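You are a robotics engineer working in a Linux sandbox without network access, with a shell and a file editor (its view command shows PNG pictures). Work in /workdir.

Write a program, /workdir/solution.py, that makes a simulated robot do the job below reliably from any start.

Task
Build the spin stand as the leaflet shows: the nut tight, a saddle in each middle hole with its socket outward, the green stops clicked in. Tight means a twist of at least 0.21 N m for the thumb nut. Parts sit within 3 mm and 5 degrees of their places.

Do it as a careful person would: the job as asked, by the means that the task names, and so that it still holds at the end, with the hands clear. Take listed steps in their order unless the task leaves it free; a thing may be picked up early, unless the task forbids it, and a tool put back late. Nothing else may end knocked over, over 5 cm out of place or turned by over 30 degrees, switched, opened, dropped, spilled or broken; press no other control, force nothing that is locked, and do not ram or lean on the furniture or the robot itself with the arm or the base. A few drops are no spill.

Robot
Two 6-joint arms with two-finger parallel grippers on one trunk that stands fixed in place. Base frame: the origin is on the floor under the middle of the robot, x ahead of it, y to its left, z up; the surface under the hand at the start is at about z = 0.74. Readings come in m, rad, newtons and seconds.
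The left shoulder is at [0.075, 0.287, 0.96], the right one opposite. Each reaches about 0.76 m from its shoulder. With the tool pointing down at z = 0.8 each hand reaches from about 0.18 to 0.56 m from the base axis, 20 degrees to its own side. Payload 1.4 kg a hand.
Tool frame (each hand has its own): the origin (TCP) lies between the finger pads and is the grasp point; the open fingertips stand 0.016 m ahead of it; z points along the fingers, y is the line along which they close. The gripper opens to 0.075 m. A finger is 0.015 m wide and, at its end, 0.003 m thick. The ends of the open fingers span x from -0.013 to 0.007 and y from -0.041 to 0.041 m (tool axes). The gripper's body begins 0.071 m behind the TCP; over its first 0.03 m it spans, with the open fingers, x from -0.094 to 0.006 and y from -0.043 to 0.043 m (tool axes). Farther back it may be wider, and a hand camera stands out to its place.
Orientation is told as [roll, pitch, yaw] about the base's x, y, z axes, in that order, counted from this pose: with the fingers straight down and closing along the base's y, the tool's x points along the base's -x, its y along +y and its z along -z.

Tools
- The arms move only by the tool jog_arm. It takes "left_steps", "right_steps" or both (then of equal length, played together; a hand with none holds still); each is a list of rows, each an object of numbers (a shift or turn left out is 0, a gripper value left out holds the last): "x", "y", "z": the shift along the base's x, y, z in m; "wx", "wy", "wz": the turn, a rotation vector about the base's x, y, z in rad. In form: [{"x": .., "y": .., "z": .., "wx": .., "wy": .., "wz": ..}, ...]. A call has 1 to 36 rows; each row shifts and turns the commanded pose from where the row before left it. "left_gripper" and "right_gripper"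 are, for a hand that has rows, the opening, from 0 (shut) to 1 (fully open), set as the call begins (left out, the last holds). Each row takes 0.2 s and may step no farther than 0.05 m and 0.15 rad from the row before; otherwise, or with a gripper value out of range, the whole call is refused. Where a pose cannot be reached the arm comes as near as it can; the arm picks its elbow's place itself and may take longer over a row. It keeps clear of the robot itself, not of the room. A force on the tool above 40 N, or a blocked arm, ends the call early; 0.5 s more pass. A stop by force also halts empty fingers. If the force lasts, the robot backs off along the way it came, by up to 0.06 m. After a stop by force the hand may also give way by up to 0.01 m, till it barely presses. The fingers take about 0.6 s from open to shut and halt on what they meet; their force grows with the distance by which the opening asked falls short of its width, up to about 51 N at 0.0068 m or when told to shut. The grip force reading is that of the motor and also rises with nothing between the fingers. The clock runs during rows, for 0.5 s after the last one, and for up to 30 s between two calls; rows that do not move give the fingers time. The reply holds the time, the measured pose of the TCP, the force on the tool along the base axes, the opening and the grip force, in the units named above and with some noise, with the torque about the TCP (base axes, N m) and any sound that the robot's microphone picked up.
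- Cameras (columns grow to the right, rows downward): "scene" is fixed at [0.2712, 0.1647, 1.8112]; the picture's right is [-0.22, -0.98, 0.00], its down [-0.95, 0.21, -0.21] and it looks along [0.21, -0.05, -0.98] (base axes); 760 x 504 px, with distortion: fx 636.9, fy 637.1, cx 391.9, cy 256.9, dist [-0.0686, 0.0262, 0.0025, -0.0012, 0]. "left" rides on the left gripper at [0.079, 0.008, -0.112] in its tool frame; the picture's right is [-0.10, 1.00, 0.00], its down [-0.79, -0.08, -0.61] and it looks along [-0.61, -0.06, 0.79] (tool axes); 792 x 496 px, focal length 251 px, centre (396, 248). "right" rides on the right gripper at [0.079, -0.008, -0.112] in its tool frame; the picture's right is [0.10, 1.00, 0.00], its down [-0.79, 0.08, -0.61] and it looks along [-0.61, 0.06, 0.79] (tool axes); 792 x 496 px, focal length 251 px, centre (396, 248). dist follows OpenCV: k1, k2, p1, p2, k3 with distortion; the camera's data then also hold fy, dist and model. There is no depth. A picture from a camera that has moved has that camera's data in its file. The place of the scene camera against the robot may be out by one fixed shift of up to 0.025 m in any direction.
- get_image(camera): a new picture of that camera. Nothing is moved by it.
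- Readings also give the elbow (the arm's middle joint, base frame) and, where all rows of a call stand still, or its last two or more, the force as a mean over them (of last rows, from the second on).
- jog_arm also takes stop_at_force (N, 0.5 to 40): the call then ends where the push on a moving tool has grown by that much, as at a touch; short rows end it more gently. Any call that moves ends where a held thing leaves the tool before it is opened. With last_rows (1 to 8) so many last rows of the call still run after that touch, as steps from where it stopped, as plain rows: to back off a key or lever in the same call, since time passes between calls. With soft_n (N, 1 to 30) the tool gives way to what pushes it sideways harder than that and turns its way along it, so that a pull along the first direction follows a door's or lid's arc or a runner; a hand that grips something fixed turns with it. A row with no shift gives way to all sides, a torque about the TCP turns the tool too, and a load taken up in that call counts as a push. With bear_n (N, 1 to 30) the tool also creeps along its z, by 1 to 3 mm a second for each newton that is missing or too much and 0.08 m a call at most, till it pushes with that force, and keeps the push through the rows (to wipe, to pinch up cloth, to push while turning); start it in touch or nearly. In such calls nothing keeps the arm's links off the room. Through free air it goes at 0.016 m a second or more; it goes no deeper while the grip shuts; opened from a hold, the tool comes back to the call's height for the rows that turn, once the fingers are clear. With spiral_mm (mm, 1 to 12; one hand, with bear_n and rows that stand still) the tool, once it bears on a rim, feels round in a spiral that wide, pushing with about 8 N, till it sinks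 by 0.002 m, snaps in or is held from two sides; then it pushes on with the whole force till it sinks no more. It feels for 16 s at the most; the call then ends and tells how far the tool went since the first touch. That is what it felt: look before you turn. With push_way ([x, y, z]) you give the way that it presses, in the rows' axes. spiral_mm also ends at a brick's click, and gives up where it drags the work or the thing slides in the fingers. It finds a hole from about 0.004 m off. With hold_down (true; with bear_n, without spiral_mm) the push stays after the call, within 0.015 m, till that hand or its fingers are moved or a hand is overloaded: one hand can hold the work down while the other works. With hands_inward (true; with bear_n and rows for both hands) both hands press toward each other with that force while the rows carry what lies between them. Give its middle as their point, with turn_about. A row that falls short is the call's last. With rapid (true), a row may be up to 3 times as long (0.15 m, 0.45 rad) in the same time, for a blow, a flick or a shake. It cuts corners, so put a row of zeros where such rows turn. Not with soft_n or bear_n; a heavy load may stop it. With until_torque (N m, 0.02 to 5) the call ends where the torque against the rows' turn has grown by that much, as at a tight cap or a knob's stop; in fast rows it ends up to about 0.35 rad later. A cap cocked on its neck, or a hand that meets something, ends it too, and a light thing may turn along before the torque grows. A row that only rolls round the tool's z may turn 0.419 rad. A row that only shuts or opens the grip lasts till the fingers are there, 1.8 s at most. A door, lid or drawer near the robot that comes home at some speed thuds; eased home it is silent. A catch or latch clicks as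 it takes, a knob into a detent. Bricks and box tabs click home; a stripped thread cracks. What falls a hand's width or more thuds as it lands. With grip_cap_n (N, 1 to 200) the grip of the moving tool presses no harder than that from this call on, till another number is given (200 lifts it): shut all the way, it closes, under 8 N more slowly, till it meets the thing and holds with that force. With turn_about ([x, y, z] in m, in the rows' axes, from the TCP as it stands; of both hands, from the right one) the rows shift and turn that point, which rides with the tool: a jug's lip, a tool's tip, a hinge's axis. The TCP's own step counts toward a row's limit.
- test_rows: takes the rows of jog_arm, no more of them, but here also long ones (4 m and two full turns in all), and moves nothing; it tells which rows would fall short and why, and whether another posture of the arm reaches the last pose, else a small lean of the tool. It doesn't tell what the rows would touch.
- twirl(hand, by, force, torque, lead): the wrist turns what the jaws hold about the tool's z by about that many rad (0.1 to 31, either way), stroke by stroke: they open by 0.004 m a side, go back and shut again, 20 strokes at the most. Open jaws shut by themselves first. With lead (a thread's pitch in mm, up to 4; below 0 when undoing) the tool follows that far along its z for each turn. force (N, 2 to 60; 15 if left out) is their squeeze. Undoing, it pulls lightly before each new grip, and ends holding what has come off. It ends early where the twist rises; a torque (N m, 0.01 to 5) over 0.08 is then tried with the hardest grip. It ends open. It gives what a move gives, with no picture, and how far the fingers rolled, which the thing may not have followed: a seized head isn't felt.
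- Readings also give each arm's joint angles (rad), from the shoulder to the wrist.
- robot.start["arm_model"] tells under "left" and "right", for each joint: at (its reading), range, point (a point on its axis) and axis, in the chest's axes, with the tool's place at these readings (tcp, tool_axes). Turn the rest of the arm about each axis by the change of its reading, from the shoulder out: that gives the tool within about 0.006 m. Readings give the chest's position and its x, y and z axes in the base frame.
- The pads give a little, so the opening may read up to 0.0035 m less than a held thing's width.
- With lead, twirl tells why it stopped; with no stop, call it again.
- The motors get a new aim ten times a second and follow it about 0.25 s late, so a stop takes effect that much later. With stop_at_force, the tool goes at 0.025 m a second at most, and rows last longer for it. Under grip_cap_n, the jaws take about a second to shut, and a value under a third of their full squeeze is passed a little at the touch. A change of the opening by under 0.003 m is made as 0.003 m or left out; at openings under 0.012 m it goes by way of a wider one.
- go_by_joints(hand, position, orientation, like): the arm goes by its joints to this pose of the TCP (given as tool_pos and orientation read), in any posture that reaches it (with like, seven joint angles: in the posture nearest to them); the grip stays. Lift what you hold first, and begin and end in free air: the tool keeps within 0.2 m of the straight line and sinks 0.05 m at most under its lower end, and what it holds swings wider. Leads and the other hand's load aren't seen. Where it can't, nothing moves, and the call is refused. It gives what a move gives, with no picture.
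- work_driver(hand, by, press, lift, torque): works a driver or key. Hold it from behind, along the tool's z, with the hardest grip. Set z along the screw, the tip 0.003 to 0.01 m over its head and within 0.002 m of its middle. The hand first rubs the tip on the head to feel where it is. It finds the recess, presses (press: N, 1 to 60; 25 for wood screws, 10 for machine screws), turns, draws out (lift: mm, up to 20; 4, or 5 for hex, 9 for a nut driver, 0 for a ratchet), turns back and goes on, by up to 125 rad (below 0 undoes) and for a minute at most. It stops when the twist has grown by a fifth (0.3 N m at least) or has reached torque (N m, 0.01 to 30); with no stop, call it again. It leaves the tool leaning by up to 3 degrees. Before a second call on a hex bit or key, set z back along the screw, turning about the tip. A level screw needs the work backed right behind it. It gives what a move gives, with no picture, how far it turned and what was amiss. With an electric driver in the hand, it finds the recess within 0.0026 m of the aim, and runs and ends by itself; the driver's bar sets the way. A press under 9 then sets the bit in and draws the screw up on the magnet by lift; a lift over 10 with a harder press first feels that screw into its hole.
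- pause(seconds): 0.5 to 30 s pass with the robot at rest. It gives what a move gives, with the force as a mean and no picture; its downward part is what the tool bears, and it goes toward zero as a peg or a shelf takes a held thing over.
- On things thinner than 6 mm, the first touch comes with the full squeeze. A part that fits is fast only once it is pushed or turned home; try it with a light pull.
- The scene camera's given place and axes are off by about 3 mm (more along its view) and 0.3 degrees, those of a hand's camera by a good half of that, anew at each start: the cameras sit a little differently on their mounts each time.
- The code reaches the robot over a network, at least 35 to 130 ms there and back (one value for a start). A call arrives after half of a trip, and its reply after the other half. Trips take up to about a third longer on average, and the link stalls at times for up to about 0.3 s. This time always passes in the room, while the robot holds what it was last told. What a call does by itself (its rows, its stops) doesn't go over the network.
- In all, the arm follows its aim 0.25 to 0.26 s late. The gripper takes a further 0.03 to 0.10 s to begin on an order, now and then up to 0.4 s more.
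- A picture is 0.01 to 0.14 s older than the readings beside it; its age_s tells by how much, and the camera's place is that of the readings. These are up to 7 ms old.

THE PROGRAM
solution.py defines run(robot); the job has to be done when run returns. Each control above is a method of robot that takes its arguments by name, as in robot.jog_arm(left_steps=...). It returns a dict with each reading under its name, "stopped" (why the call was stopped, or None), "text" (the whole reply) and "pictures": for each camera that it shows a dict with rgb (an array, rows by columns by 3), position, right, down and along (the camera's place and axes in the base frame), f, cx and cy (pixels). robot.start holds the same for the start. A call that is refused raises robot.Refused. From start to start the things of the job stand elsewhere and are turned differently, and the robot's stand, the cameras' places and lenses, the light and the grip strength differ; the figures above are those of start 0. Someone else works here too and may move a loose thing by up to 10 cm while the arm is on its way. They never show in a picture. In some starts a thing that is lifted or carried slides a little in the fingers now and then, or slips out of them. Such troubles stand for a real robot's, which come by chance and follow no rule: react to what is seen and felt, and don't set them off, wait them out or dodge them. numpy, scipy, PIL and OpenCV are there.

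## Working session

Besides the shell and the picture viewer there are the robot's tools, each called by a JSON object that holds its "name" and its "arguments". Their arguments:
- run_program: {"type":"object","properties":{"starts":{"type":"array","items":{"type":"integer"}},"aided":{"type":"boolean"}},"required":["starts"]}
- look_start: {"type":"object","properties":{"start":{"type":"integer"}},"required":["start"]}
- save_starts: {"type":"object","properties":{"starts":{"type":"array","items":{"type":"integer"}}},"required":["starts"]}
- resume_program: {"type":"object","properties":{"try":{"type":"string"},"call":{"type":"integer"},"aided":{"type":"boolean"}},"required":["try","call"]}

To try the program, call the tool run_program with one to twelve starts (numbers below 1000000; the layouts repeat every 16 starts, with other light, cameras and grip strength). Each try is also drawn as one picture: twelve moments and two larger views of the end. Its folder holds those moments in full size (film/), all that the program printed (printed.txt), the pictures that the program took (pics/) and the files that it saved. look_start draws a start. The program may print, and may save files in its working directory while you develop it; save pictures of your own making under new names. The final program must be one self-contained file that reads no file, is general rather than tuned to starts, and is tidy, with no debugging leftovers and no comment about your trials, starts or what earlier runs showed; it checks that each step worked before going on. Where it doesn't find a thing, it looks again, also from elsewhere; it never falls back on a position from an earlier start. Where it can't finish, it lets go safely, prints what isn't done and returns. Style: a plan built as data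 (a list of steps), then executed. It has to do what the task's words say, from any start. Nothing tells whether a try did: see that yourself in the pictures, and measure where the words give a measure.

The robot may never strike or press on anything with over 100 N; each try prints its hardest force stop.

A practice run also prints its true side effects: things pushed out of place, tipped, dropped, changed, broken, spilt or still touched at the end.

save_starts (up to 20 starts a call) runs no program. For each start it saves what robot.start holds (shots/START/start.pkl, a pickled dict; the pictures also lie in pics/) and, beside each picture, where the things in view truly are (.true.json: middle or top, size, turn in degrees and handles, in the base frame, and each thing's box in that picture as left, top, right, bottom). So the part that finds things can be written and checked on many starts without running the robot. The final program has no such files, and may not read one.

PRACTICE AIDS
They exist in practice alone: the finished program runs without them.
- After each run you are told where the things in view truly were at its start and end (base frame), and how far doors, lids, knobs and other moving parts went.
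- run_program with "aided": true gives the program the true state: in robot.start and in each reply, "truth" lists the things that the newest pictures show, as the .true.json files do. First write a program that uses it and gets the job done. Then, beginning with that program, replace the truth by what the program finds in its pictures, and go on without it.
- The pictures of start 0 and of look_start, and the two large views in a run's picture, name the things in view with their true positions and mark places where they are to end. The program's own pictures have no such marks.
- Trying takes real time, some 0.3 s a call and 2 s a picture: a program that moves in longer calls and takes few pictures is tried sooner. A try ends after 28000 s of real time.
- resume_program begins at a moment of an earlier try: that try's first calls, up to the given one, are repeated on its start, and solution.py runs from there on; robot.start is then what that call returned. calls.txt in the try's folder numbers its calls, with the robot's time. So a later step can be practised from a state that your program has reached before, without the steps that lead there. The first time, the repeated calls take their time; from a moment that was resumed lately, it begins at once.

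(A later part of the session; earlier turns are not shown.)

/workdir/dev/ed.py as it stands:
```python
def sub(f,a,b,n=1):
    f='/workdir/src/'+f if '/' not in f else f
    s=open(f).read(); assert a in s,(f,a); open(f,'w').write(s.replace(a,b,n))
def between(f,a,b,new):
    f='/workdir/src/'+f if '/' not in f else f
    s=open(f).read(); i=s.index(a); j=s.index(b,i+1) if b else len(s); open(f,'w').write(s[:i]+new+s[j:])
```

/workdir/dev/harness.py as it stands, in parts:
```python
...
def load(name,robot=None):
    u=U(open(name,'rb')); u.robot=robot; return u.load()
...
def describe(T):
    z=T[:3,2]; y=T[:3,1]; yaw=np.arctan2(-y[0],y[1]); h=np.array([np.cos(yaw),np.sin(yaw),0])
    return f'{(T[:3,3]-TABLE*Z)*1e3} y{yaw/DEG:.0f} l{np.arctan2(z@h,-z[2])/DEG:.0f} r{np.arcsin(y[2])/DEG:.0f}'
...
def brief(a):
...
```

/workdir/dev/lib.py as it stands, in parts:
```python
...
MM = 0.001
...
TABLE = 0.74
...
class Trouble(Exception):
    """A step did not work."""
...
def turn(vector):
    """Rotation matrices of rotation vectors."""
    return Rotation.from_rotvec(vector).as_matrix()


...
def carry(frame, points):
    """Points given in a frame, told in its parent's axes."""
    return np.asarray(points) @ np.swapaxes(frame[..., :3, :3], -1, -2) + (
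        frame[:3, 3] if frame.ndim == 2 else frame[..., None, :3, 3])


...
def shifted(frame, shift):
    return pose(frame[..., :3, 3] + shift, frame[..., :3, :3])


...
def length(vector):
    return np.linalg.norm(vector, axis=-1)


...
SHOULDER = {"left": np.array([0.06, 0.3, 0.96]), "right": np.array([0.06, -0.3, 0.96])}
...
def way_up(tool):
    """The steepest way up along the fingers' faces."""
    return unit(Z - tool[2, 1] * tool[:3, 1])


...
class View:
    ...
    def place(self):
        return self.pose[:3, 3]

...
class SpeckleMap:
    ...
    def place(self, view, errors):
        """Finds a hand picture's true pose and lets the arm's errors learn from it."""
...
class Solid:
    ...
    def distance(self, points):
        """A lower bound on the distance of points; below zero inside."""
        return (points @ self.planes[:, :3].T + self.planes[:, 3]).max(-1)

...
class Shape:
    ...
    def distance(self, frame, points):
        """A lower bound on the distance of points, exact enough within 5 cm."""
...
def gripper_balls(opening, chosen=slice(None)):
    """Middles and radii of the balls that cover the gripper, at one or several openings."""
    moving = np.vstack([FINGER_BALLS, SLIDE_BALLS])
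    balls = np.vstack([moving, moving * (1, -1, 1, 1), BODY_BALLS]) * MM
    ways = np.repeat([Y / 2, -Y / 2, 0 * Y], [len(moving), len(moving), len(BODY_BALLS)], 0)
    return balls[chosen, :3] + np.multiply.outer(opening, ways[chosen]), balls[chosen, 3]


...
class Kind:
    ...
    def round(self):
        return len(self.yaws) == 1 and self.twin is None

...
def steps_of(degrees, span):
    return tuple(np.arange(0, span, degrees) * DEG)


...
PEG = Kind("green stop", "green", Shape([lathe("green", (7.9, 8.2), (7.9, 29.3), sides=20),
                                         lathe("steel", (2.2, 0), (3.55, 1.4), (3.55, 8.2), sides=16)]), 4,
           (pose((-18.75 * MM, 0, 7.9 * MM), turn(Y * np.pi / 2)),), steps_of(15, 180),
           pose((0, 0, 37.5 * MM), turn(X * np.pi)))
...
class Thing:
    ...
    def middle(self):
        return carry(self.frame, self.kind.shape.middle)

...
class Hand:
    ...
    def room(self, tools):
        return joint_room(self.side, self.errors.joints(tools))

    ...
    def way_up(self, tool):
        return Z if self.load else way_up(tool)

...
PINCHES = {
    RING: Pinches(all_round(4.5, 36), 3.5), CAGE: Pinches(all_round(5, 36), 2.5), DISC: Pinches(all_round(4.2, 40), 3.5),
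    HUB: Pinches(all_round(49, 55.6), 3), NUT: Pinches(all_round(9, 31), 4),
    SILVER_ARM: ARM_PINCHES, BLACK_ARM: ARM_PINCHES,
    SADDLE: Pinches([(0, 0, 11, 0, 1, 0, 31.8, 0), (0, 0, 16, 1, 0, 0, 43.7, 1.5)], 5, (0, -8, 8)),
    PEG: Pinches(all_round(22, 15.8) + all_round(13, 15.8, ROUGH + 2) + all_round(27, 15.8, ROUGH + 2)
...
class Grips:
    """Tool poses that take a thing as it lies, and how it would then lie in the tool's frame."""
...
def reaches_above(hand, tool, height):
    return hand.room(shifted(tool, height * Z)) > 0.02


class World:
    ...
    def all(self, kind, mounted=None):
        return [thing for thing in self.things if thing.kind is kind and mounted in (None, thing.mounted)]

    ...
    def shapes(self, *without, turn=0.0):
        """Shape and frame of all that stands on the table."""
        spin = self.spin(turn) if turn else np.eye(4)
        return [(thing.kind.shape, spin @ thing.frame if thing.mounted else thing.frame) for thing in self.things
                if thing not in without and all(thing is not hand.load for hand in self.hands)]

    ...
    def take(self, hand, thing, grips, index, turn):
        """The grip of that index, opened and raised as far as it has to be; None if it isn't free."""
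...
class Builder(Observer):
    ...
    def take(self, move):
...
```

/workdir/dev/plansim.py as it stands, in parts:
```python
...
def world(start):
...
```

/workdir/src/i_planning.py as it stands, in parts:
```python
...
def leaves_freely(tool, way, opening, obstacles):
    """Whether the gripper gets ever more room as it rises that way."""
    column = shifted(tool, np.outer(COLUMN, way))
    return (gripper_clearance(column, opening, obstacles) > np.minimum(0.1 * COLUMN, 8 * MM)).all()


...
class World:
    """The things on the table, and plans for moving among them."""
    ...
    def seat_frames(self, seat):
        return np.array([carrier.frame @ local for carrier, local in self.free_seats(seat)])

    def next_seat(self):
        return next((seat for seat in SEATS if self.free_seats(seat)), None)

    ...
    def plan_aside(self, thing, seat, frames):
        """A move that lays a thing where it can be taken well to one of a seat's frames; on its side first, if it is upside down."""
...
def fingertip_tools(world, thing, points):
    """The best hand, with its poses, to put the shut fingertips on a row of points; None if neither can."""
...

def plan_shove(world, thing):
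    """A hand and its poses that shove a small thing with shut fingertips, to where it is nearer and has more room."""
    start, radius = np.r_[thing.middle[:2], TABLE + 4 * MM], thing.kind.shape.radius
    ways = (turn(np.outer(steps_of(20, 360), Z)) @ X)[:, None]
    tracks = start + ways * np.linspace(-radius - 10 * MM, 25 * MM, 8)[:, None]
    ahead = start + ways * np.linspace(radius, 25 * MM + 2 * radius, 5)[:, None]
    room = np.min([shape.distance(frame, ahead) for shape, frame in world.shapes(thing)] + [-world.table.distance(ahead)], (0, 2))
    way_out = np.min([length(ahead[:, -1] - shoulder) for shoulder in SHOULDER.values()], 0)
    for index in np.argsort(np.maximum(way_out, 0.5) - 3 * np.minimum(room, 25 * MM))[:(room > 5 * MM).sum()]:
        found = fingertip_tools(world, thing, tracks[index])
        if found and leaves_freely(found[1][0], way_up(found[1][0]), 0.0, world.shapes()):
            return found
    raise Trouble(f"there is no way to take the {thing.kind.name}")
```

```bash
cd /workdir; cat src/b_kinematics.py; sed -n 1,203p src/f_parts.py
```

```text
# ---------------------------------------------------------------- the arms' links
# Joint angles are counted from the pose with the upper arm upright, the forearm ahead and the
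# tool straight down, about the axes below, alike for both arms.

JOINT_AXES = np.array([Z, Y, Y, Y, X, Z])
LINKS = np.array([[0.02, 0, 0], [0, 0, 0.264], [0.245, 0, 0.06], [0, 0, -0.074], [0, 0, 0],
                  [-0.044, 0, -0.1663]])
JOINT_RANGE = np.array([[-2.0, 2.0], [-1.0, 2.0], [-1.12, 1.45], [-2.6, -0.04], [-1.53, 1.53],
                        [-2.05, 2.05]])
ROOM_WEIGHTS = np.array([1, 1, 0.45, 1.5, 1, 1])
STRAIGHT = np.arctan2(LINKS[2, 0], LINKS[2, 2])
CAMERA_ON_WRIST = np.array([-0.13, 0, -0.045])
SHOULDER = {"left": np.array([0.06, 0.3, 0.96]), "right": np.array([0.06, -0.3, 0.96])}
TOOL_DOWN = np.diag([-1.0, 1, -1])


def link_frames(side, joints):
    """The places and the axes of the six joints, and the tool's pose."""
    joints = np.asarray(joints)
    place = np.broadcast_to(SHOULDER[side], joints.shape[:-1] + (3,))
    axes, places, directions = np.eye(3), [], []
    for index, (axis, link) in enumerate(zip(JOINT_AXES, LINKS)):
        axes = axes @ turn(np.multiply.outer(joints[..., index], axis))
        places.append(place)
        directions.append(axes @ axis)
        place = place + axes @ link
    return np.stack(places, -2), np.stack(directions, -2), pose(place, axes @ TOOL_DOWN)


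def forward(side, joints):
    return link_frames(side, joints)[2]


def jacobian(side, joints, point=None):
    """How the joints shift a point that rides on the tool, and turn the tool."""
    places, directions, tool = link_frames(side, joints)
    point = tool[:3, 3] if point is None else point
    return np.vstack([np.cross(directions, point - places).T, directions.T])


def solve_joints(side, tool):
    """Joint angles for tool poses. A pose out of reach gives an elbow beyond its range."""
    axes = tool[..., :3, :3] @ TOOL_DOWN
    wrist = tool[..., :3, 3] - axes @ LINKS[5] - SHOULDER[side]
    swing = np.arctan2(wrist[..., 1], wrist[..., 0])
    cos, sin = np.cos(swing)[..., None], np.sin(swing)[..., None]
    ahead, aside = cos * axes[..., 0, :] + sin * axes[..., 1, :], cos * axes[..., 1, :] - sin * axes[..., 0, :]
    pitch = np.arctan2(ahead[..., 2], axes[..., 2, 2])
    roll = -np.arcsin(np.clip(aside[..., 2], -1, 1))
    spin = np.arctan2(aside[..., 0], aside[..., 1])
    out = length(wrist[..., :2]) - LINKS[0, 0] - LINKS[3, 2] * np.sin(pitch)
    up = wrist[..., 2] - LINKS[3, 2] * np.cos(pitch)
    upper, fore = length(LINKS[1]), length(LINKS[2])
    cosine = (out ** 2 + up ** 2 - upper ** 2 - fore ** 2) / (2 * upper * fore)
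    bend = np.arccos(np.clip(cosine, -1, 1))
    lift = np.arctan2(out, up) - np.arctan2(fore * np.sin(bend), upper + fore * np.cos(bend))
    elbow = bend - STRAIGHT
    return np.stack([swing, lift, elbow - np.maximum(cosine - 1, 0), pitch - lift - elbow, roll, spin], -1)


def joint_room(side, joints):
    """How far the joints may turn till a range ends, or the camera nears the forearm, or the wrist the trunk."""
    swing, lift, elbow, pitch, roll, spin = np.moveaxis(joints, -1, 0)
    x, y = CAMERA_ON_WRIST[0] * np.cos(spin), CAMERA_ON_WRIST[0] * np.sin(spin)
    y, z = y * np.cos(roll) - CAMERA_ON_WRIST[2] * np.sin(roll), y * np.sin(roll) + CAMERA_ON_WRIST[2] * np.cos(roll)
    z = z + LINKS[3, 2]
    camera = np.stack([x * np.cos(pitch) + z * np.sin(pitch), y, z * np.cos(pitch) - x * np.sin(pitch)], -1)
    nearest = np.clip(camera @ LINKS[2] / (LINKS[2] @ LINKS[2]), -1, 0)[..., None] * LINKS[2]
    out = LINKS[0, 0] + length(LINKS[1]) * np.sin(lift) + length(LINKS[2]) * np.sin(lift + elbow + STRAIGHT)
    wrist = np.hypot(SHOULDER[side][0] + out * np.cos(swing), 0.7 * (SHOULDER[side][1] + out * np.sin(swing)))
    return np.min([(np.minimum(joints - JOINT_RANGE[:, 0], JOINT_RANGE[:, 1] - joints) * ROOM_WEIGHTS).min(-1) - 0.02,
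                   (length(camera - nearest) - 0.055) / 0.12, (wrist - 0.215) / 0.22], 0)


def within_range(side, joints):
    """Joint angles kept off their ends. The tool leans outward, about its TCP, where the wrist is at its end."""
    low, high = JOINT_RANGE[:, 0] + (0.02, 0.02, 0.06, 0.02, 0.02, 0.02), JOINT_RANGE[:, 1] - 0.02
    tool = forward(side, joints)
    for _ in range(4):
        excess = np.maximum(joints[..., 3:4] - high[3], 0)
        if excess.any():
            tool = pose(tool[..., :3, 3], turn(-0.8 * excess * link_frames(side, joints)[1][..., 3, :]) @ tool[..., :3, :3])
            joints = solve_joints(side, tool)
    lack = np.maximum(low[2] - np.maximum(joints[..., 2:3], -STRAIGHT), 0)
    return np.clip(joints - lack * (0, 0.49, 0, 0.51, 0, 0), low, high)


def tool_axes(yaw, lean=0.0, roll=0.0):
    """The tool heading along yaw, its fingers leaning that way by lean and sideways by roll."""
    return (turn(np.multiply.outer(yaw, Z)) @ turn(np.multiply.outer(roll, X))
            @ turn(np.multiply.outer(-lean, Y)) @ TOOL_DOWN)


def way_up(tool):
    """The steepest way up along the fingers' faces."""
    return unit(Z - tool[2, 1] * tool[:3, 1])


def read_tool(reply, side):
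    axes = Rotation.from_euler("xyz", reply[side + "_orientation"]).as_matrix() @ TOOL_DOWN
    return pose(reply[side + "_tool_pos"], axes)


# ---------------------------------------------------------------- the gripper (tool frame, mm)

PAD = np.array([1.0, 0, 9.5]) * MM
FINGER_END = [(7.2, 0, 13.2), (7.2, 2.15, 13.2), (5.7, 0, 14.7), (5.7, 2, 14.7), (-3.3, 0, 14.7), (-3.3, 2, 14.7),
              (-7.7, 0, 12.4), (-7.7, 2, 12.4)]
FINGER_WAIST = [(7.2, 0.7, -13.1), (7.2, 6.9, -13.1), (-29.3, 0.7, -13.1), (-29.3, 3.7, -13.1)]
FINGER_ROOT = [(7.2, 24.35, -55), (7.2, 3, -55), (-42.5, 1.9, -29.4), (-42.5, 5, -29.4), (-64.5, 3, -55),
               (-64.5, 10, -55)]


def gripper_shape(opening):
    """The gripper as its own camera sees it; only the fingers' outer edges are fitted."""
    fingers = [Solid((np.array(piece + FINGER_WAIST) * MM + Y * opening / 2) * (1, side, 1), "black")
               for piece in (FINGER_END, FINGER_ROOT) for side in (-1, 1)]
    wide = opening / 2 / MM + 26
    shape = Shape(fingers + [box(None, (-92, 9), (-wide, wide), (-72, -54)), box(None, (-94, 6), (-46, 46), (-102, -70)),
                             Solid(np.vstack([circle(32, z, 8, (-44, 0)) for z in (-150, -100)]))])
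    x, y, z = shape.edges[:, :2].mean(1).T / MM
    keep = (z > -50) & (x > -45) & ~((x > 6) & (z < 8) & (np.abs(y) - opening / 2 / MM < 2.8))
    shape.edges, shape.ranges = shape.edges[keep], shape.ranges[keep]
    return shape


def gripper_bulk(opening):
    """The gripper with its camera and wrist, as the other hand's obstacle."""
    return Shape(gripper_shape(opening).solids + [box(None, (-20, 104), (-24, 24), (-138, -100)),
                                                  box(None, (-88, 0), (-44, 44), (-250, -140))])


def finger_balls():
    """Balls (x, y, z, radius) that cover a finger, with more to spare away from its end."""
    balls = [(x, y, z, 0) for x, z in ((7, 14.5), (5.5, 16), (1, 16), (-3.3, 16), (-8, 13.5)) for y in (0, 2.8)]
    for z, count in ((9, 4), (4, 5), (-2, 6), (-9, 6), (-17, 6), (-27, 6), (-38, 6), (-50, 6)):
        back = np.interp(z, (-55, 13), (-65, -8))
        radius = np.interp(z, (-55, -13, 13), (9, 4, 1.5))
        for x in np.linspace(7.5 - radius / 2, back + radius / 2, count):
            balls.append((x, radius, z, radius))
            if z < -20 and x > -20:
                balls.append((x, np.interp(z, (-55, -13), (18, 4)), z, radius))
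    return np.array(balls)


FINGER_BALLS = finger_balls()
BODY_BALLS = np.array([(x, y, -80, 23) for x in (-78, -54, -30, -5) for y in (-30, -10, 10, 30)]
                      + [(-44, 0, z, 40) for z in (-110, -140, -170)] + [(10, 0, -122, 12), (35, 0, -122, 12),
                                                                        (60, 0, -122, 12), (86, -6, -121, 21),
                                                                        (86, 6, -121, 21)])
SLIDE_BALLS = np.array([(x, 16, -64, 16) for x in (-82, -62, -42, -22, -2)])


def gripper_balls(opening, chosen=slice(None)):
    """Middles and radii of the balls that cover the gripper, at one or several openings."""
    moving = np.vstack([FINGER_BALLS, SLIDE_BALLS])
    balls = np.vstack([moving, moving * (1, -1, 1, 1), BODY_BALLS]) * MM
    ways = np.repeat([Y / 2, -Y / 2, 0 * Y], [len(moving), len(moving), len(BODY_BALLS)], 0)
    return balls[chosen, :3] + np.multiply.outer(opening, ways[chosen]), balls[chosen, 3]


# ---------------------------------------------------------------- the parts

NO_SLACK = (0.3 * MM, 0.002, 0.002)
STAND_LEVEL = TABLE + 26 * MM


@dataclass(eq=False)
class Kind:
    """A kind of part.

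    poses: how it may lie over a point of the table; yaws: the turns that look different;
    twin: a pose of nearly the same outline; slack: its freedom in height, roll and pitch as it lies;
    tips: the turns (degrees) by which it may have fallen over.
    """
    name: str
    colour: str
    shape: Shape
    count: int = 1
    poses: tuple = (np.eye(4),)
    yaws: tuple = (0.0,)
    twin: np.ndarray = None
    slack: tuple = NO_SLACK
    tips: tuple = ()

    @property
    def round(self):
        return len(self.yaws) == 1 and self.twin is None

    @property
    def upsets(self):
        """The poses in which it lies when it has fallen over."""
        turns = [turn(tip * DEG) for tip in self.tips]
        return tuple(pose(-np.r_[axes[:2] @ self.shape.middle, (self.shape.corners @ axes[2]).min()], axes) for axes in turns)

    def is_upset(self, frame):
        return bool(self.tips) and frame[2, 2] < 0.7

    def yaws_of(self, frame):
        return steps_of(15, 360) if len(self.yaws) == 1 and self.is_upset(frame) else self.yaws


def washer(colour, radius, top, bore, bottom=0.0, sides=32):
    return Shape([lathe(colour, (radius, bottom), (radius, top), sides=sides)], [hole(colour, bore, top)])


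def hub_shape():
    arc = [(27.8 * np.cos(angle), 27.8 * np.sin(angle)) for angle in np.linspace(24.8, 65.2, 5) * DEG]
    lug = np.array([(x, y, z) for x, y in arc + [(11.65, 11.65)] for z in (50, 56.2)]
                   + [(max(x, 13.25), max(y, 13.25), 57.8) for x, y in arc + [(0, 0)]]) * MM
    return Shape([lathe("red", (17.6, 0), (17.6, 44)), lathe("red", (27.8, 44), (27.8, 50)),
                  lathe("steel", (3.9, 50), (3.9, 76), (2.9, 77), sides=16)]
                 + [Solid(lug * (x, y, 1), "red") for x in (-1, 1) for y in (-1, 1)])


def arm_shape(colour, bridge):
    """An arm whose notch leaves a bridge between these heights."""
    return Shape([box(colour, (11.7 * end, 150 * end), (-11, 11), (0, 10)) for end in (-1, 1)]
                 + [box(colour, (-11.7, 11.7), (-11, 11), bridge)],
                 [hole(colour, 4.2, bridge[1])]
                 + [hole(colour, 3.7, 10, (x * end, 0)) for x in (70, 100, 130) for end in (-1, 1)])


POSTS = tuple(itertools.product((25, 95), (-125, -195)))


def jig_shape():
    """The tray, the rack and the arms' rests, which are screwed down round the base."""
    solids = [box("wood", (5, 115), (-215, -105), (0, 8)), box("wood", (-57, 127), (-280, -244), (0, 12))]
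    solids += [Solid(np.vstack([circle(radius, z, 8, post) for z in heights]))
               for post in POSTS for radius, heights in ((12, (8, 18)), (4, (18, 23)))]
    for side in (-1, 1):
        solids.append(box("wood", (162, 178), (59 * side, 277 * side), (0, 4)))
        solids += [box("wood", (150, 190), (y * side - 6, y * side + 6), (0, 12)) for y in (53, 283)]
    return Shape(solids)


def raised(height):
    return pose(Z * height * MM)


def steps_of(degrees, span):
    return tuple(np.arange(0, span, degrees) * DEG)


HALF_TURN = flat_pose((0, 0, 0), np.pi)
ON_TRAY = (raised(18), raised(0))
ON_RESTS = dict(poses=(raised(10), raised(0)), yaws=steps_of(3, 180), slack=(4 * MM, 0.002, 0.04))
SADDLE_LEG = 9.5
STOP_TOP = 29.3 * MM

BASE = Kind("base", "blue", Shape([
    lathe("blue", (73.5, 0), (74.66, 2.55), (74.66, 14.5), (73.06, 16.1), (30, 19), sides=64),
    lathe("blue", (30, 19), (20, 28)), lathe("blue", (20, 28), (20, 30)), lathe("steel", (6, 30), (6, 82.5), (4.4, 84.1), sides=20)]))
JIG = Kind("jig", "wood", jig_shape())
LEAFLET = Kind("leaflet", "white", Shape([
    Solid(np.array([(x + thick, y, z) for x, z in ((0, 3), (160, 266)) for y in (-210, 210) for thick in (0, 2)]) * MM, "white"),
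    Solid(np.array([(x, y, z) for x, z in ((3, 0), (3, 3), (210, 0), (163, 262)) for y in (-208, 208)]) * MM)]),
    yaws=tuple(np.arange(-30, 31, 4) * DEG), slack=(1 * MM, 0.002, 0.01))
RING = Kind("bearing ring", "steel", washer("steel", 17.6, 4.5, 6.4), 2, ON_TRAY)
CAGE = Kind("ball cage", "brass", Shape([lathe("brass", (18.1, 2), (18.1, 4)), lathe(None, (13, 0), (13, 2), sides=8)],
                                        [hole("brass", 6.4, 4)]), 1, ON_TRAY)
DISC = Kind("clamp disc", "white", washer("white", 20, 3.8, 4.2), 1, ON_TRAY)
HUB = Kind("red hub", "red", hub_shape(), twin=flat_pose((0, 0, 0), 45 * DEG), tips=(77 * Y,))
SILVER_ARM = Kind("silver arm", "steel", arm_shape("steel", (0, 5)), **ON_RESTS)
BLACK_ARM = Kind("black arm", "black", arm_shape("black", (5, 10)), **ON_RESTS)
ARMS = (SILVER_ARM, BLACK_ARM)
NUT = Kind("thumb nut", "black", washer("black", 15.5, 12.5, 4.1))
SADDLE = Kind("saddle", "yellow", Shape(
    [box("yellow", (-21.85, 21.85), (-15.9, 15.9), (SADDLE_LEG, 18.7))]
    + [box("yellow", (-21.85, 21.85), (11.7 * side, 15.9 * side), (0, SADDLE_LEG)) for side in (-1, 1)],
    [hole("yellow", 3.9, 18.7, (13, 0))]), 4, yaws=steps_of(10, 180), twin=HALF_TURN,
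    tips=(90 * X, -90 * X, 90 * Y, -90 * Y, 180 * X))
PEG = Kind("green stop", "green", Shape([lathe("green", (7.9, 8.2), (7.9, 29.3), sides=20),
                                         lathe("steel", (2.2, 0), (3.55, 1.4), (3.55, 8.2), sides=16)]), 4,
           (pose((-18.75 * MM, 0, 7.9 * MM), turn(Y * np.pi / 2)),), steps_of(15, 180),
           pose((0, 0, 37.5 * MM), turn(X * np.pi)))
PARTS = (HUB, SILVER_ARM, BLACK_ARM, SADDLE, PEG, DISC, RING, CAGE, NUT)


@dataclass(eq=False)
class Thing:
    """A thing at its pose. A mounted one is fast once it is screwed tight or clicked in."""
    kind: Kind
    frame: np.ndarray
    mounted: bool = False
    fast: bool = False
    detours: float = 0.0

    @property
    def place(self):
        return self.frame[:3, 3]

    @property
    def middle(self):
        return carry(self.frame, self.kind.shape.middle)

    @property
    def aloft(self):
        return self.place[2] > STAND_LEVEL

    @property
    def upset(self):
        return self.kind.is_upset(self.frame)
```

```bash
cd /workdir; for r in runs/028_start29 runs/029_start45 runs/030_start61; do echo $r; grep -E "search green stop 4" $r/trace.txt | head -1 | cut -c1-250;  grep -E " take \[.*green stop" $r/trace.txt | cut -c1-150; done; python3 - <<'E'
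import json,glob
for s in range(16):
    f=glob.glob(f'/workdir/shots/{s}/pics/*scene*.true.json')[0]
    d=json.load(open(f))
    d=d if isinstance(d,list) else d.get('things',d)
    print(s,[(t['name'][:5],[round(v*1000) for v in t['middle'][:2]],t.get('turn',t.get('turned'))) for t in d if 'middle' in t and t['middle'][0]>0.62 and 'arm' not in t['name'] and ('peg' in t['name'] or 'saddle' in t['name'] or 'nut' in t['name'] or 'hub' in t['name'])])
E
```

```text
runs/028_start29
  25  search green stop 4 green stop@[559  89   8] q0.72 green stop@[363  36   8] q0.70 green stop@[ 406 -164    8] q0.70 green stop@[692  22   8] q0.69
  25   take [left green stop@[559  89   8] [575.7  90.3  17.6] y1 l24 r-6 open30 turn0 c4.0]
runs/029_start45
  25  search green stop 4 green stop@[ 399 -163    8] q0.77 green stop@[357  36   8] q0.76 green stop@[552  88   8] q0.75 green stop@[684  21   8] q0.70
  45   take [left green stop@[552  88   8] [570.7  89.7  17.8] y1 l24 r-10 open30 turn0 c3.9]
runs/030_start61
  25  search green stop 4 green stop@[ 403 -168    8] q0.77 green stop@[361  33   8] q0.76 green stop@[557  85   8] q0.76 green stop@[691  17   8] q0.65
  46   take [left green stop@[557  85   8] [576.5  86.7  18.1] y1 l24 r-10 open30 turn0 c3.8]
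 649   take [right green stop@[327 -42   8] [331.6 -69.0  15.4] y100 l44 r0 open30 turn0 c1.2]
 694   take [right green stop@[ 498 -248    8] [ 471.6 -238.2   15.6] y-20 l44 r-0 open30 turn0 c1.2]
 737   take [left green stop@[361  33   8] [341.3  52.5  15.5] y-44 l44 r-0 open30 turn0 c1.2]
 785    take [right green stop@[ 403 -168    8] [ 418.9 -184.3   17.3] y-46 l-0 r0 open30 turn0 c2.3]
 806   take [left green stop@[ 333 -108    8] [328.4 -81.0  15.4] y-80 l44 r0 open30 turn0 c1.2]
 866   take [left green stop@[483 265 114] [483.1 265.9 145.9] y94 l-0 r0 open30 turn0 c0.1]
0 []
1 []
2 []
3 []
4 []
5 []
6 []
7 []
8 []
9 []
10 []
11 []
12 []
13 []
14 []
15 []
```

```bash
cd /workdir; python3 - <<'E'
import json,glob
for s in range(16):
    f=glob.glob(f'/workdir/shots/{s}/pics/*scene*.true.json')[0]
    d=json.load(open(f))
    if s==0: print(str(d)[:500])
E
cat dev/plansim.py
```

```text
{'time_s': 0.0, 'things': [{'name': 'bearing ring', 'centre': [0.483, -0.065, 0.76], 'size': [0.036, 0.036, 0.004], 'yaw': -90.0, 'tilt': 0, 'foot_top_z': [0.758, 0.762], 'box': [488, 228, 510, 249]}, {'name': 'ball cage', 'centre': [0.553, -0.065, 0.761], 'size': [0.036, 0.036, 0.006], 'yaw': -90.0, 'tilt': 0, 'foot_top_z': [0.758, 0.764], 'box': [478, 189, 499, 210]}, {'name': 'bearing ring', 'centre': [0.483, -0.135, 0.76], 'size': [0.036, 0.036, 0.004], 'yaw': -90.0, 'tilt': 0, 'foot_top_z':
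from tools import *
class FakeHand(Hand):
    def __init__(s,side,eye):
        s.side=side; s.outward=1 if side=='left' else -1; s.errors=ArmErrors(side,eye); s.load=s.held=s.width=None; s.busy=False; s.setbacks=[]; s.opening=0.075
        s.aim=s.joints=s.errors.joints(pose((0.2,0.5*s.outward,0.98),tool_axes(0.6*s.outward)))
KN={'yellow saddle':SADDLE,'green stop peg':PEG,**{k.name:k for k in PARTS}}
def world(start):
    st=pickle.load(open(f'/workdir/shots/{start%16}/start.pkl','rb'))
    H=[FakeHand(h,inverse(read_tool(st,h))@View(st['pictures'][h]).told) for h in ('left','right')]
    W=World(H); T=truth(start)
    disc=[t for t in T if t['name']=='clamp disc'][0]['centre']
    b=np.array([disc[0]-0.095, disc[1]+0.195,TABLE])
    W.things=[Thing(BASE,pose(b)),Thing(JIG,pose(b)),Thing(LEAFLET,pose(b+(0.25,0,0)))]
    W.table=box(None,(200,850),(-520,600),(0,2000))
    for t in T:
        k=KN[t['name']]; F=flat_pose((0,0,0),t['yaw']*DEG)
        if k is PEG: F=F@k.poses[0]
        if k in (SILVER_ARM,BLACK_ARM): F=F@pose(axes=turn(Y*0))
        F[:3,3]+=np.array(t['centre'])-carry(F,k.shape.middle); W.things.append(Thing(k,F))
    return W
def describe(T):
    z=T[:3,2]; head=T[:3,0]; y=T[:3,1]; yaw=np.arctan2(-y[0],y[1]); h=np.array([np.cos(yaw),np.sin(yaw),0])
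    return f'y{yaw/DEG:.0f} l{np.arctan2(z@h,-z[2])/DEG:.0f} r{np.arcsin(y[2])/DEG:.0f}'
SEATS=[LOWER_RING_SEAT,CAGE_SEAT,UPPER_RING_SEAT,HUB_SEAT,SILVER_SEAT,BLACK_SEAT,DISC_SEAT,NUT_SEAT]+[SADDLE_SEAT]*4+[PEG_SEAT]*4
if __name__=='__main__':
  for start in map(int,sys.argv[1:]):
    W=world(start); out=[]; T0=time.process_time()
    for seat in (SADDLE_SEAT,PEG_SEAT):
        while (m:=W.early_move(seat)):
            h,t=m.hand,m.thing; spots,costs=m.spots; h.load,h.held,h.width=t,m.held,m.width
            i,gap=W.choose_frame(h,spots,ON_TABLE,costs); h.load=None; old=t.middle; t.frame=spots[i]; t.detours+=3
            out.append(f'E:{t.kind.name[:3]}{m.cost:.1f}')
    for seat in SEATS:
        for attempt in range(8):
            try: m=W.next_move(seat)
            except Trouble: m=None; break
            h,t=m.hand,m.thing
            if h is None:
                try: t.frame=plan_drag(W,t)[2][-1]; out.append('DRAG')
                except Exception: m=None; break
            elif m.turn:
                out.append(f'T{m.turn/DEG:.0f}'+('' if next(W.rotor_grips(W.hands,m.turn),None) else '!!')); W.turn_rotor(m.turn)
            elif m.spots:
                spots,costs=m.spots; h.load,h.held,h.width=t,m.held,m.width
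                i,gap=W.choose_frame(h,spots,ON_TABLE,costs); h.load=None; old=t.middle; t.frame=spots[i]; t.detours+=3
                out.append(f'A:{t.kind.name[:3]}{m.cost:.1f}')
            else: break
        frames=np.array([c.frame@p for c,p in W.free_seats(seat)])
        if m is None or m.turn or m.spots:
            t=W.all(seat.kind,False)[0]; out.append(f'{seat.kind.name}: NONE {t.place.round(3)}'); t.frame=frames[0]; t.mounted=True; continue
        h.load,h.held,h.width=t,m.held,m.width
        i,gap=W.choose_frame(h,frames,seat); h.load=None; t.frame=frames[i]; t.mounted=True
        T=frames[i]@inverse(m.held)
        out.append(f'{seat.kind.name[:3]}{m.cost:.1f}'+(f'[{describe(m.tool)}>{describe(T)} rm{h.room(m.tool):.2f},{h.room(T):.2f}]' if m.cost>5 or seat is PEG_SEAT else '')+(f'g{gap*1e3:.0f}' if gap else ''))
        if seat is NUT_SEAT:
            a,b,c=W.plan_screwing(); out.append(f'screw{len(c)*4}')
    print(start,W.axis[:2].round(2),f'{time.process_time()-T0:.0f}s',' '.join(out),flush=True)
```

```bash
cd /workdir; python3 - <<'E'
import json,glob
import numpy as np
for s in range(16):
    f=glob.glob(f'/workdir/shots/{s}/pics/*scene*.true.json')[0]
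    d=json.load(open(f))['things']
    R=lambda c: min(np.hypot(c[0]-0.06,c[1]-y) for y in (0.3,-0.3))
    print(s,[(t['name'][:5],[round(v*1000) for v in t['centre'][:2]],t['yaw'],round(R(t['centre'])*1e3)) for t in d if R(t['centre'])>0.57 and ('peg' in t['name'] or 'saddle' in t['name'] or 'nut' in t['name'] or 'hub' in t['name'])])
E
cd dev; python3 plansim.py 13 | cut -c1-900; cd ..; for r in runs/02[6-9]_* runs/030_*; do s=${r##*start}; echo -n "$r L$((s%16)):"; tail -1 $r/printed.txt | cut -c1-60; done
```

```text
0 []
1 [('green', [665, -6], -152.0, 673), ('green', [664, -203], 101.0, 612)]
2 []
3 []
4 []
5 []
6 [('green', [674, -3], 5.0, 682)]
7 [('green', [581, 52], -96.0, 577)]
8 [('green', [691, -160], -173.0, 646), ('green', [704, -243], -90.0, 647)]
9 []
10 []
11 []
12 []
13 [('green', [687, 7], 113.0, 692)]
14 [('yello', [580, 65], -22.0, 571), ('green', [665, -225], 127.0, 610)]
15 [('green', [689, -146], 43.0, 648)]
13 [0.46 0.16] 20s E:gre3.7 bea0.2g3 bal1.3g4 bea0.8g2 red0.1 DRAG A:sil9.0 sil0.1g7 A:bla3.6 bla0.5g8 cla3.1g5 thu0.1 screw160 sad0.1 sad0.1 sad0.6 T90 sad2.9g1 gre1.2[y-46 l44 r0>y-70 l-46 r0 rm0.40,0.33] gre1.2[y-60 l44 r0>y110 l-46 r-0 rm0.50,0.41] T30 gre1.3[y137 l44 r0>y-60 l-46 r-0 rm0.25,0.27] A:gre10.7 gre1.2[y20 l44 r0>y100 l-46 r0 rm0.40,0.31]
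runs/026_start10 L10:
runs/027_start10 L10:runs/028_start17 L1:stop at trouble the right arm fell short: stopped in row 4 (
runs/028_start18 L2:stop at trouble no saddle in sight
runs/028_start21 L5:stop at trouble no silver arm in sight
runs/028_start22 L6:stop at trouble the green stop doesn't go into its place
runs/028_start23 L7:stop at trouble the silver arm is not where it was
runs/028_start29 L13:stop at trouble no good grip on the silver arm
runs/029_start32 L0:stop at trouble the silver arm is not where it was
runs/029_start33 L1:stop at trouble the green stop doesn't go into its place
runs/029_start34 L2:stop at trouble the saddle doesn't sit right
runs/029_start37 L5:stop at trouble no clamp disc in sight
runs/029_start38 L6:stop at trouble the saddle can't be set down as it is held
runs/029_start39 L7:stop at trouble the black arm can't be set down as it is hel
runs/029_start41 L9:stop at trouble a finger came down on something at the green
runs/029_start44 L12:stop at trouble no grip to turn the rotor by
runs/029_start45 L13:stop at trouble the silver arm is not where it was
runs/029_start46 L14:stop at trouble no way to bring the green stop to its place
runs/030_start51 L3:The spin stand is built.
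runs/030_start52 L4:Not done: the black arm, the clamp disc, the thumb nut, tigh
runs/030_start53 L5:The spin stand is built.
runs/030_start55 L7:The spin stand is built.
runs/030_start56 L8:The spin stand is built.
runs/030_start58 L10:stop at trouble the thumb nut doesn't sit right
runs/030_start59 L11:The spin stand is built.
runs/030_start61 L13:Not done: the green stops, the last look
runs/030_start62 L14:The spin stand is built.
runs/030_start63 L15:The spin stand is built.
```

```bash
cd /workdir; cat > tmp/b.py <<'E'
import sys; sys.path.insert(0,'/workdir/dev')
from harness import *
B=load(f'/workdir/runs/030_start61/state_m12.pkl'); W=B.world
peg=max(W.all(PEG,False),key=lambda t:t.place[0])
g=Grips(peg,PINCHES[PEG],True)
h=B.hands[1]
r=h.room(g.tools)
for i in np.argsort(-r)[:44]:
    mid,rad=gripper_balls(g.width[i]+8*MM); p=carry(g.tools[i],mid)
    d=[(float((s.distance(f,p)-rad).min()*1e3)) for s,f in W.shapes() ]
    k=np.argmin(p[:,2]-rad)
    print(describe(g.tools[i]),f'w{g.width[i]*1e3:.0f} room{r[i]:.2f} c{g.cost[i]:.1f} table{(p[k,2]-rad[k]-TABLE)*1e3:.1f} ballz{mid[k,2]*1e3:.0f} jig{d[1]:.1f} min{min(d):.1f}',W.take(h,peg,g,i,0.) is not None, reaches_above(h,g.tools[i],0.03))
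E
python3 tmp/b.py
```

```text
[691.4  -0.7  13.3] y78 l56 r-30 w16 room0.18 c15.9 table-6.6 ballz14 jig-9.3 min-9.3 False True
[694.9  -9.0  13.3] y78 l56 r-30 w16 room0.18 c8.9 table-6.6 ballz14 jig-1.0 min-1.0 False True
[696.8 -13.6  13.3] y78 l56 r-30 w16 room0.18 c15.9 table-6.6 ballz14 jig3.6 min-2.2 False True
[691.2  -0.2  13.7] y78 l52 r-30 w16 room0.16 c15.7 table-6.6 ballz14 jig-7.5 min-7.5 False True
[694.7  -8.5  13.7] y78 l52 r-30 w16 room0.16 c8.7 table-6.6 ballz14 jig-3.4 min-3.4 False True
[696.7 -13.1  13.7] y78 l52 r-30 w16 room0.16 c15.7 table-6.6 ballz14 jig1.2 min-2.3 False True
[693.9  -6.7  13.3] y-32 l56 r30 w16 room0.13 c15.9 table-6.6 ballz14 jig-8.3 min-8.3 False True
[692.0  -2.1  13.3] y-32 l56 r30 w16 room0.13 c8.9 table-6.6 ballz14 jig-3.7 min-3.7 False True
[691.1   0.4  14.1] y78 l48 r-30 w16 room0.13 c15.5 table-6.6 ballz16 jig1.7 min-1.0 False True
[694.6  -7.9  14.1] y78 l48 r-30 w16 room0.13 c8.5 table-6.6 ballz16 jig1.7 min-0.0 False True
[696.6 -12.5  14.1] y78 l48 r-30 w16 room0.13 c15.5 table-6.6 ballz16 jig1.7 min-2.4 False True
[694.2  -7.2  13.7] y-32 l52 r30 w16 room0.12 c15.7 table-6.6 ballz14 jig-6.7 min-6.7 False True
[688.5   6.2  13.3] y-32 l56 r30 w16 room0.12 c15.9 table-6.6 ballz14 jig4.6 min-1.9 False True
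[692.3  -2.6  13.7] y-32 l52 r30 w16 room0.11 c8.7 table-6.6 ballz14 jig-3.5 min-3.5 False True
[690.3   1.2  14.2] y23 l52 r-0 w29 room0.10 c6.2 table-0.3 ballz14 jig-16.1 min-16.1 False True
[688.8   5.7  13.7] y-32 l52 r30 w16 room0.10 c15.7 table-6.6 ballz14 jig-0.7 min-1.9 False True
[694.5  -7.6  14.1] y-32 l48 r30 w16 room0.10 c15.5 table-6.6 ballz16 jig-4.3 min-4.3 False True
[691.0  -0.1  14.2] y35 l52 r-0 w29 room0.09 c6.9 table-0.3 ballz14 jig-12.1 min-12.1 False True
[692.6  -3.0  14.1] y-32 l48 r30 w16 room0.09 c8.5 table-6.6 ballz16 jig-4.3 min-4.3 False True
[696.5 -12.0  14.4] y78 l44 r-30 w16 room0.09 c15.3 table-6.6 ballz16 jig10.8 min-2.3 False True
[694.6  -7.4  14.4] y78 l44 r-30 w16 room0.09 c8.3 table-6.6 ballz16 jig10.8 min-0.0 False True
[691.1   0.9  14.4] y78 l44 r-30 w16 room0.09 c15.3 table-6.6 ballz16 jig10.4 min-0.7 False True
[689.1   5.3  14.1] y-32 l48 r30 w16 room0.08 c15.5 table-6.6 ballz16 jig2.4 min-1.8 False True
[692.6  -1.5  13.3] y89 l56 r-30 w16 room0.07 c13.0 table-6.6 ballz14 jig4.2 min0.4 False True
[694.5  -7.6  14.1] y148 l-36 r-30 w16 room0.07 c15.7 table-6.9 ballz14 jig-9.7 min-9.7 False True
[694.9  -8.1  14.4] y148 l-32 r-30 w16 room0.06 c15.5 table-6.5 ballz16 jig-7.7 min-7.7 False True
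[696.1  -9.8  13.3] y89 l56 r-30 w16 room0.06 c6.0 table-6.6 ballz14 jig7.7 min0.4 False True
[694.2  -7.2  13.7] y148 l-40 r-30 w16 room0.06 c15.9 table-13.1 ballz-64 jig-16.0 min-16.0 False True
[692.4  -1.0  13.7] y89 l52 r-30 w16 room0.06 c12.8 table-6.6 ballz14 jig-1.2 min-1.2 False True
[694.9  -8.1  14.4] y-32 l44 r30 w16 room0.06 c15.3 table-6.6 ballz16 jig-0.2 min-0.7 False True
[689.9   2.5  14.2] y11 l52 r-0 w29 room0.06 c6.9 table-0.3 ballz14 jig-14.8 min-14.8 False True
[692.6  -3.0  14.1] y148 l-36 r-30 w16 room0.06 c8.7 table-6.9 ballz14 jig-13.3 min-13.3 False True
[698.0 -14.4  13.3] y89 l56 r-30 w16 room0.06 c13.0 table-6.6 ballz14 jig9.6 min0.4 False True
[692.9  -3.5  14.4] y-32 l44 r30 w16 room0.06 c8.3 table-6.6 ballz16 jig-0.2 min-0.7 False True
[692.9  -3.5  14.4] y148 l-32 r-30 w16 room0.06 c8.5 table-6.5 ballz16 jig-11.3 min-11.3 False True
[695.9  -9.3  13.7] y89 l52 r-30 w16 room0.06 c5.8 table-6.6 ballz14 jig3.2 min0.1 False True
[692.3  -2.6  13.7] y148 l-40 r-30 w16 room0.05 c8.9 table-13.1 ballz-64 jig-16.0 min-16.0 False True
[697.8 -13.9  13.7] y89 l52 r-30 w16 room0.05 c12.8 table-6.6 ballz14 jig7.7 min0.1 False True
[695.2  -8.6  14.7] y148 l-27 r-30 w16 room0.05 c15.3 table-6.5 ballz16 jig-3.0 min-3.4 False True
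[693.9  -6.7  13.3] y148 l-44 r-30 w16 room0.05 c16.1 table-19.8 ballz-64 jig-21.7 min-21.7 False True
[689.4   4.8  14.4] y-32 l44 r30 w16 room0.05 c15.3 table-6.6 ballz16 jig4.5 min-1.9 False True
[692.2  -0.5  14.1] y89 l48 r-30 w16 room0.04 c12.6 table-6.6 ballz16 jig1.7 min0.7 False True
[693.3  -3.9  14.7] y148 l-27 r-30 w16 room0.04 c8.3 table-6.5 ballz16 jig-5.5 min-5.5 False True
[689.1   5.3  14.1] y148 l-36 r-30 w16 room0.04 c15.7 table-6.9 ballz14 jig-19.0 min-19.0 False True
```

```bash
cd /workdir; python3 - <<'E'
import sys; sys.path.insert(0,'dev')
from ed import *
between('src/i_planning.py','def plan_shove(world, thing):',None,'''def plan_shove(world, thing):
    """A hand and its poses that shove a small thing with shut fingertips: to where it can be taken, or is nearer and has more room."""
    start, radius, seat = np.r_[thing.middle[:2], TABLE + 4 * MM], thing.kind.shape.radius, world.next_seat()
    options = []
    for way in turn(np.outer(steps_of(20, 360), Z)) @ X:
        ahead = start + np.outer(np.linspace(radius, 25 * MM + 2 * radius, 5), way)
        room = np.min([shape.distance(frame, ahead) for shape, frame in world.shapes(thing)] + [-world.table.distance(ahead)])
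        found = room > 5 * MM and fingertip_tools(world, thing, start + np.outer(np.linspace(-radius - 10 * MM, 25 * MM, 8), way))
        if found and leaves_freely(found[1][0], way_up(found[1][0]), 0.0, world.shapes()):
            later, moved = copy.copy(world), replace(thing, frame=shifted(thing.frame, (20 * MM + radius) * way))
            later.things = [moved if other is thing else other for other in world.things]
            effort = min(later.plan_aside(moved, seat, world.seat_frames(seat)).cost, 30)
            options.append((effort + 50 * max(length(ahead[-1] - SHOULDER[found[0].side]), 0.5) - 150 * min(room, 25 * MM), found))
    if not options:
        raise Trouble(f"there is no way to take the {thing.kind.name}")
    return min(options, key=lambda option: option[0])[1]
''')
E
python3 build.py; cat > tmp/b.py <<'E'
import sys; sys.path.insert(0,'/workdir/dev')
from harness import *
B=load(f'/workdir/runs/030_start61/state_t4.pkl'); W=B.world
peg=max(W.all(PEG,False),key=lambda t:t.place[0])
p0=World.plan_aside
def pa(s,t,*a):
    r=p0(s,t,*a); print(brief(t),brief(r)); return r
World.plan_aside=pa
t=time.time(); h,tools=plan_shove(W,peg); print(h.side,describe(tools[0]),describe(tools[-1]),h.room(tools),time.time()-t)
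E
python3 tmp/b.py
```

```text
green stop@[709  49   7] [none]
green stop@[697  53   7] [none]
green stop@[684  53   7] [left green stop@[684  53   7] [683.0  43.7  15.6] y-30 l52 r10 open38 turn30 c26.1]
green stop@[684 -19   7] [right green stop@[684 -19   7] [684.9 -34.9  15.0] y25 l44 r-0 open43 turn0 c13.9]
green stop@[697 -19   7] [right green stop@[697 -19   7] [697.1 -35.1  17.0] y25 l48 r-0 open43 turn0 c15.1]
green stop@[709 -15   7] [none]
green stop@[718  -7   7] [none]
green stop@[725   4   7] [none]
right [690.5  27.3  16.2] y135 l0 r-45 [681.6 -23.6  16.2] y135 l0 r-45 [0.1 0.1 0.2 0.2 0.2 0.2 0.2 0.2] 4.43716287612915
```

{"name": "resume_program", "arguments": {"try": "030_start61", "call": 920}}

```text
start 61: the program ran to its end; ended at 2447 s after 396 calls; force stops 0; side effects: none; picture: runs/033_start61/film.png
truly, at the start (base frame, m): bearing ring middle [0.483, 0.035, 0.76], turned -90.0 degrees; ball cage middle [0.553, 0.035, 0.761], turned -90.0 degrees; bearing ring middle [0.483, -0.035, 0.76], turned -90.0 degrees; red hub middle [0.313, 0.225, 0.778], turned 133.0 degrees; silver arm middle [0.68, 0.268, 0.745], turned -88.0 degrees; black arm middle [0.628, -0.008, 0.757], turned -90.0 degrees; clamp disc middle [0.553, -0.035, 0.76], turned -90.0 degrees; yellow saddle middle [0.41, 0.356, 0.749], turned -75.0 degrees; yellow saddle middle [0.35, 0.436, 0.749], turned 106.0 degrees; yellow saddle middle [0.579, 0.236, 0.749], turned 176.0 degrees; yellow saddle middle [0.525, 0.523, 0.749], turned -3.0 degrees; thumb nut middle [0.295, 0.071, 0.746], turned 97.0 degrees; green stop peg middle [0.344, 0.045, 0.748], turned -43.0 degrees; green stop peg middle [0.564, 0.087, 0.748], turned -179.0 degrees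; green stop peg middle [0.687, 0.007, 0.748], turned 113.0 degrees; green stop peg middle [0.408, -0.175, 0.748], turned 134.0 degrees
truly, at the end (base frame, m): red hub middle [0.458, 0.16, 0.822], turned -5.0 degrees; silver arm middle [0.457, 0.16, 0.839], turned 85.0 degrees; black arm middle [0.457, 0.16, 0.839], turned -4.0 degrees; clamp disc middle [0.457, 0.16, 0.846], turned -153.0 degrees; yellow saddle middle [0.467, 0.259, 0.844], turned 85.0 degrees; yellow saddle middle [0.358, 0.167, 0.844], turned 176.0 degrees; yellow saddle middle [0.557, 0.154, 0.844], turned -4.0 degrees; yellow saddle middle [0.449, 0.061, 0.844], turned -95.0 degrees; thumb nut middle [0.458, 0.16, 0.854], turned 2.0 degrees; green stop peg middle [0.468, 0.272, 0.861], turned 7.0 degrees; green stop peg middle [0.345, 0.167, 0.861], turned -101.0 degrees; green stop peg middle [0.447, 0.048, 0.861], turned 40.0 degrees; green stop peg middle [0.57, 0.153, 0.861], turned 174.0 degrees
Trouble with the green stops: the green stop is not where it was
Trouble with the green stops: the green stop is not where it was
Trouble with the green stops: the green stop doesn't go into its place
The spin stand is built.
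```

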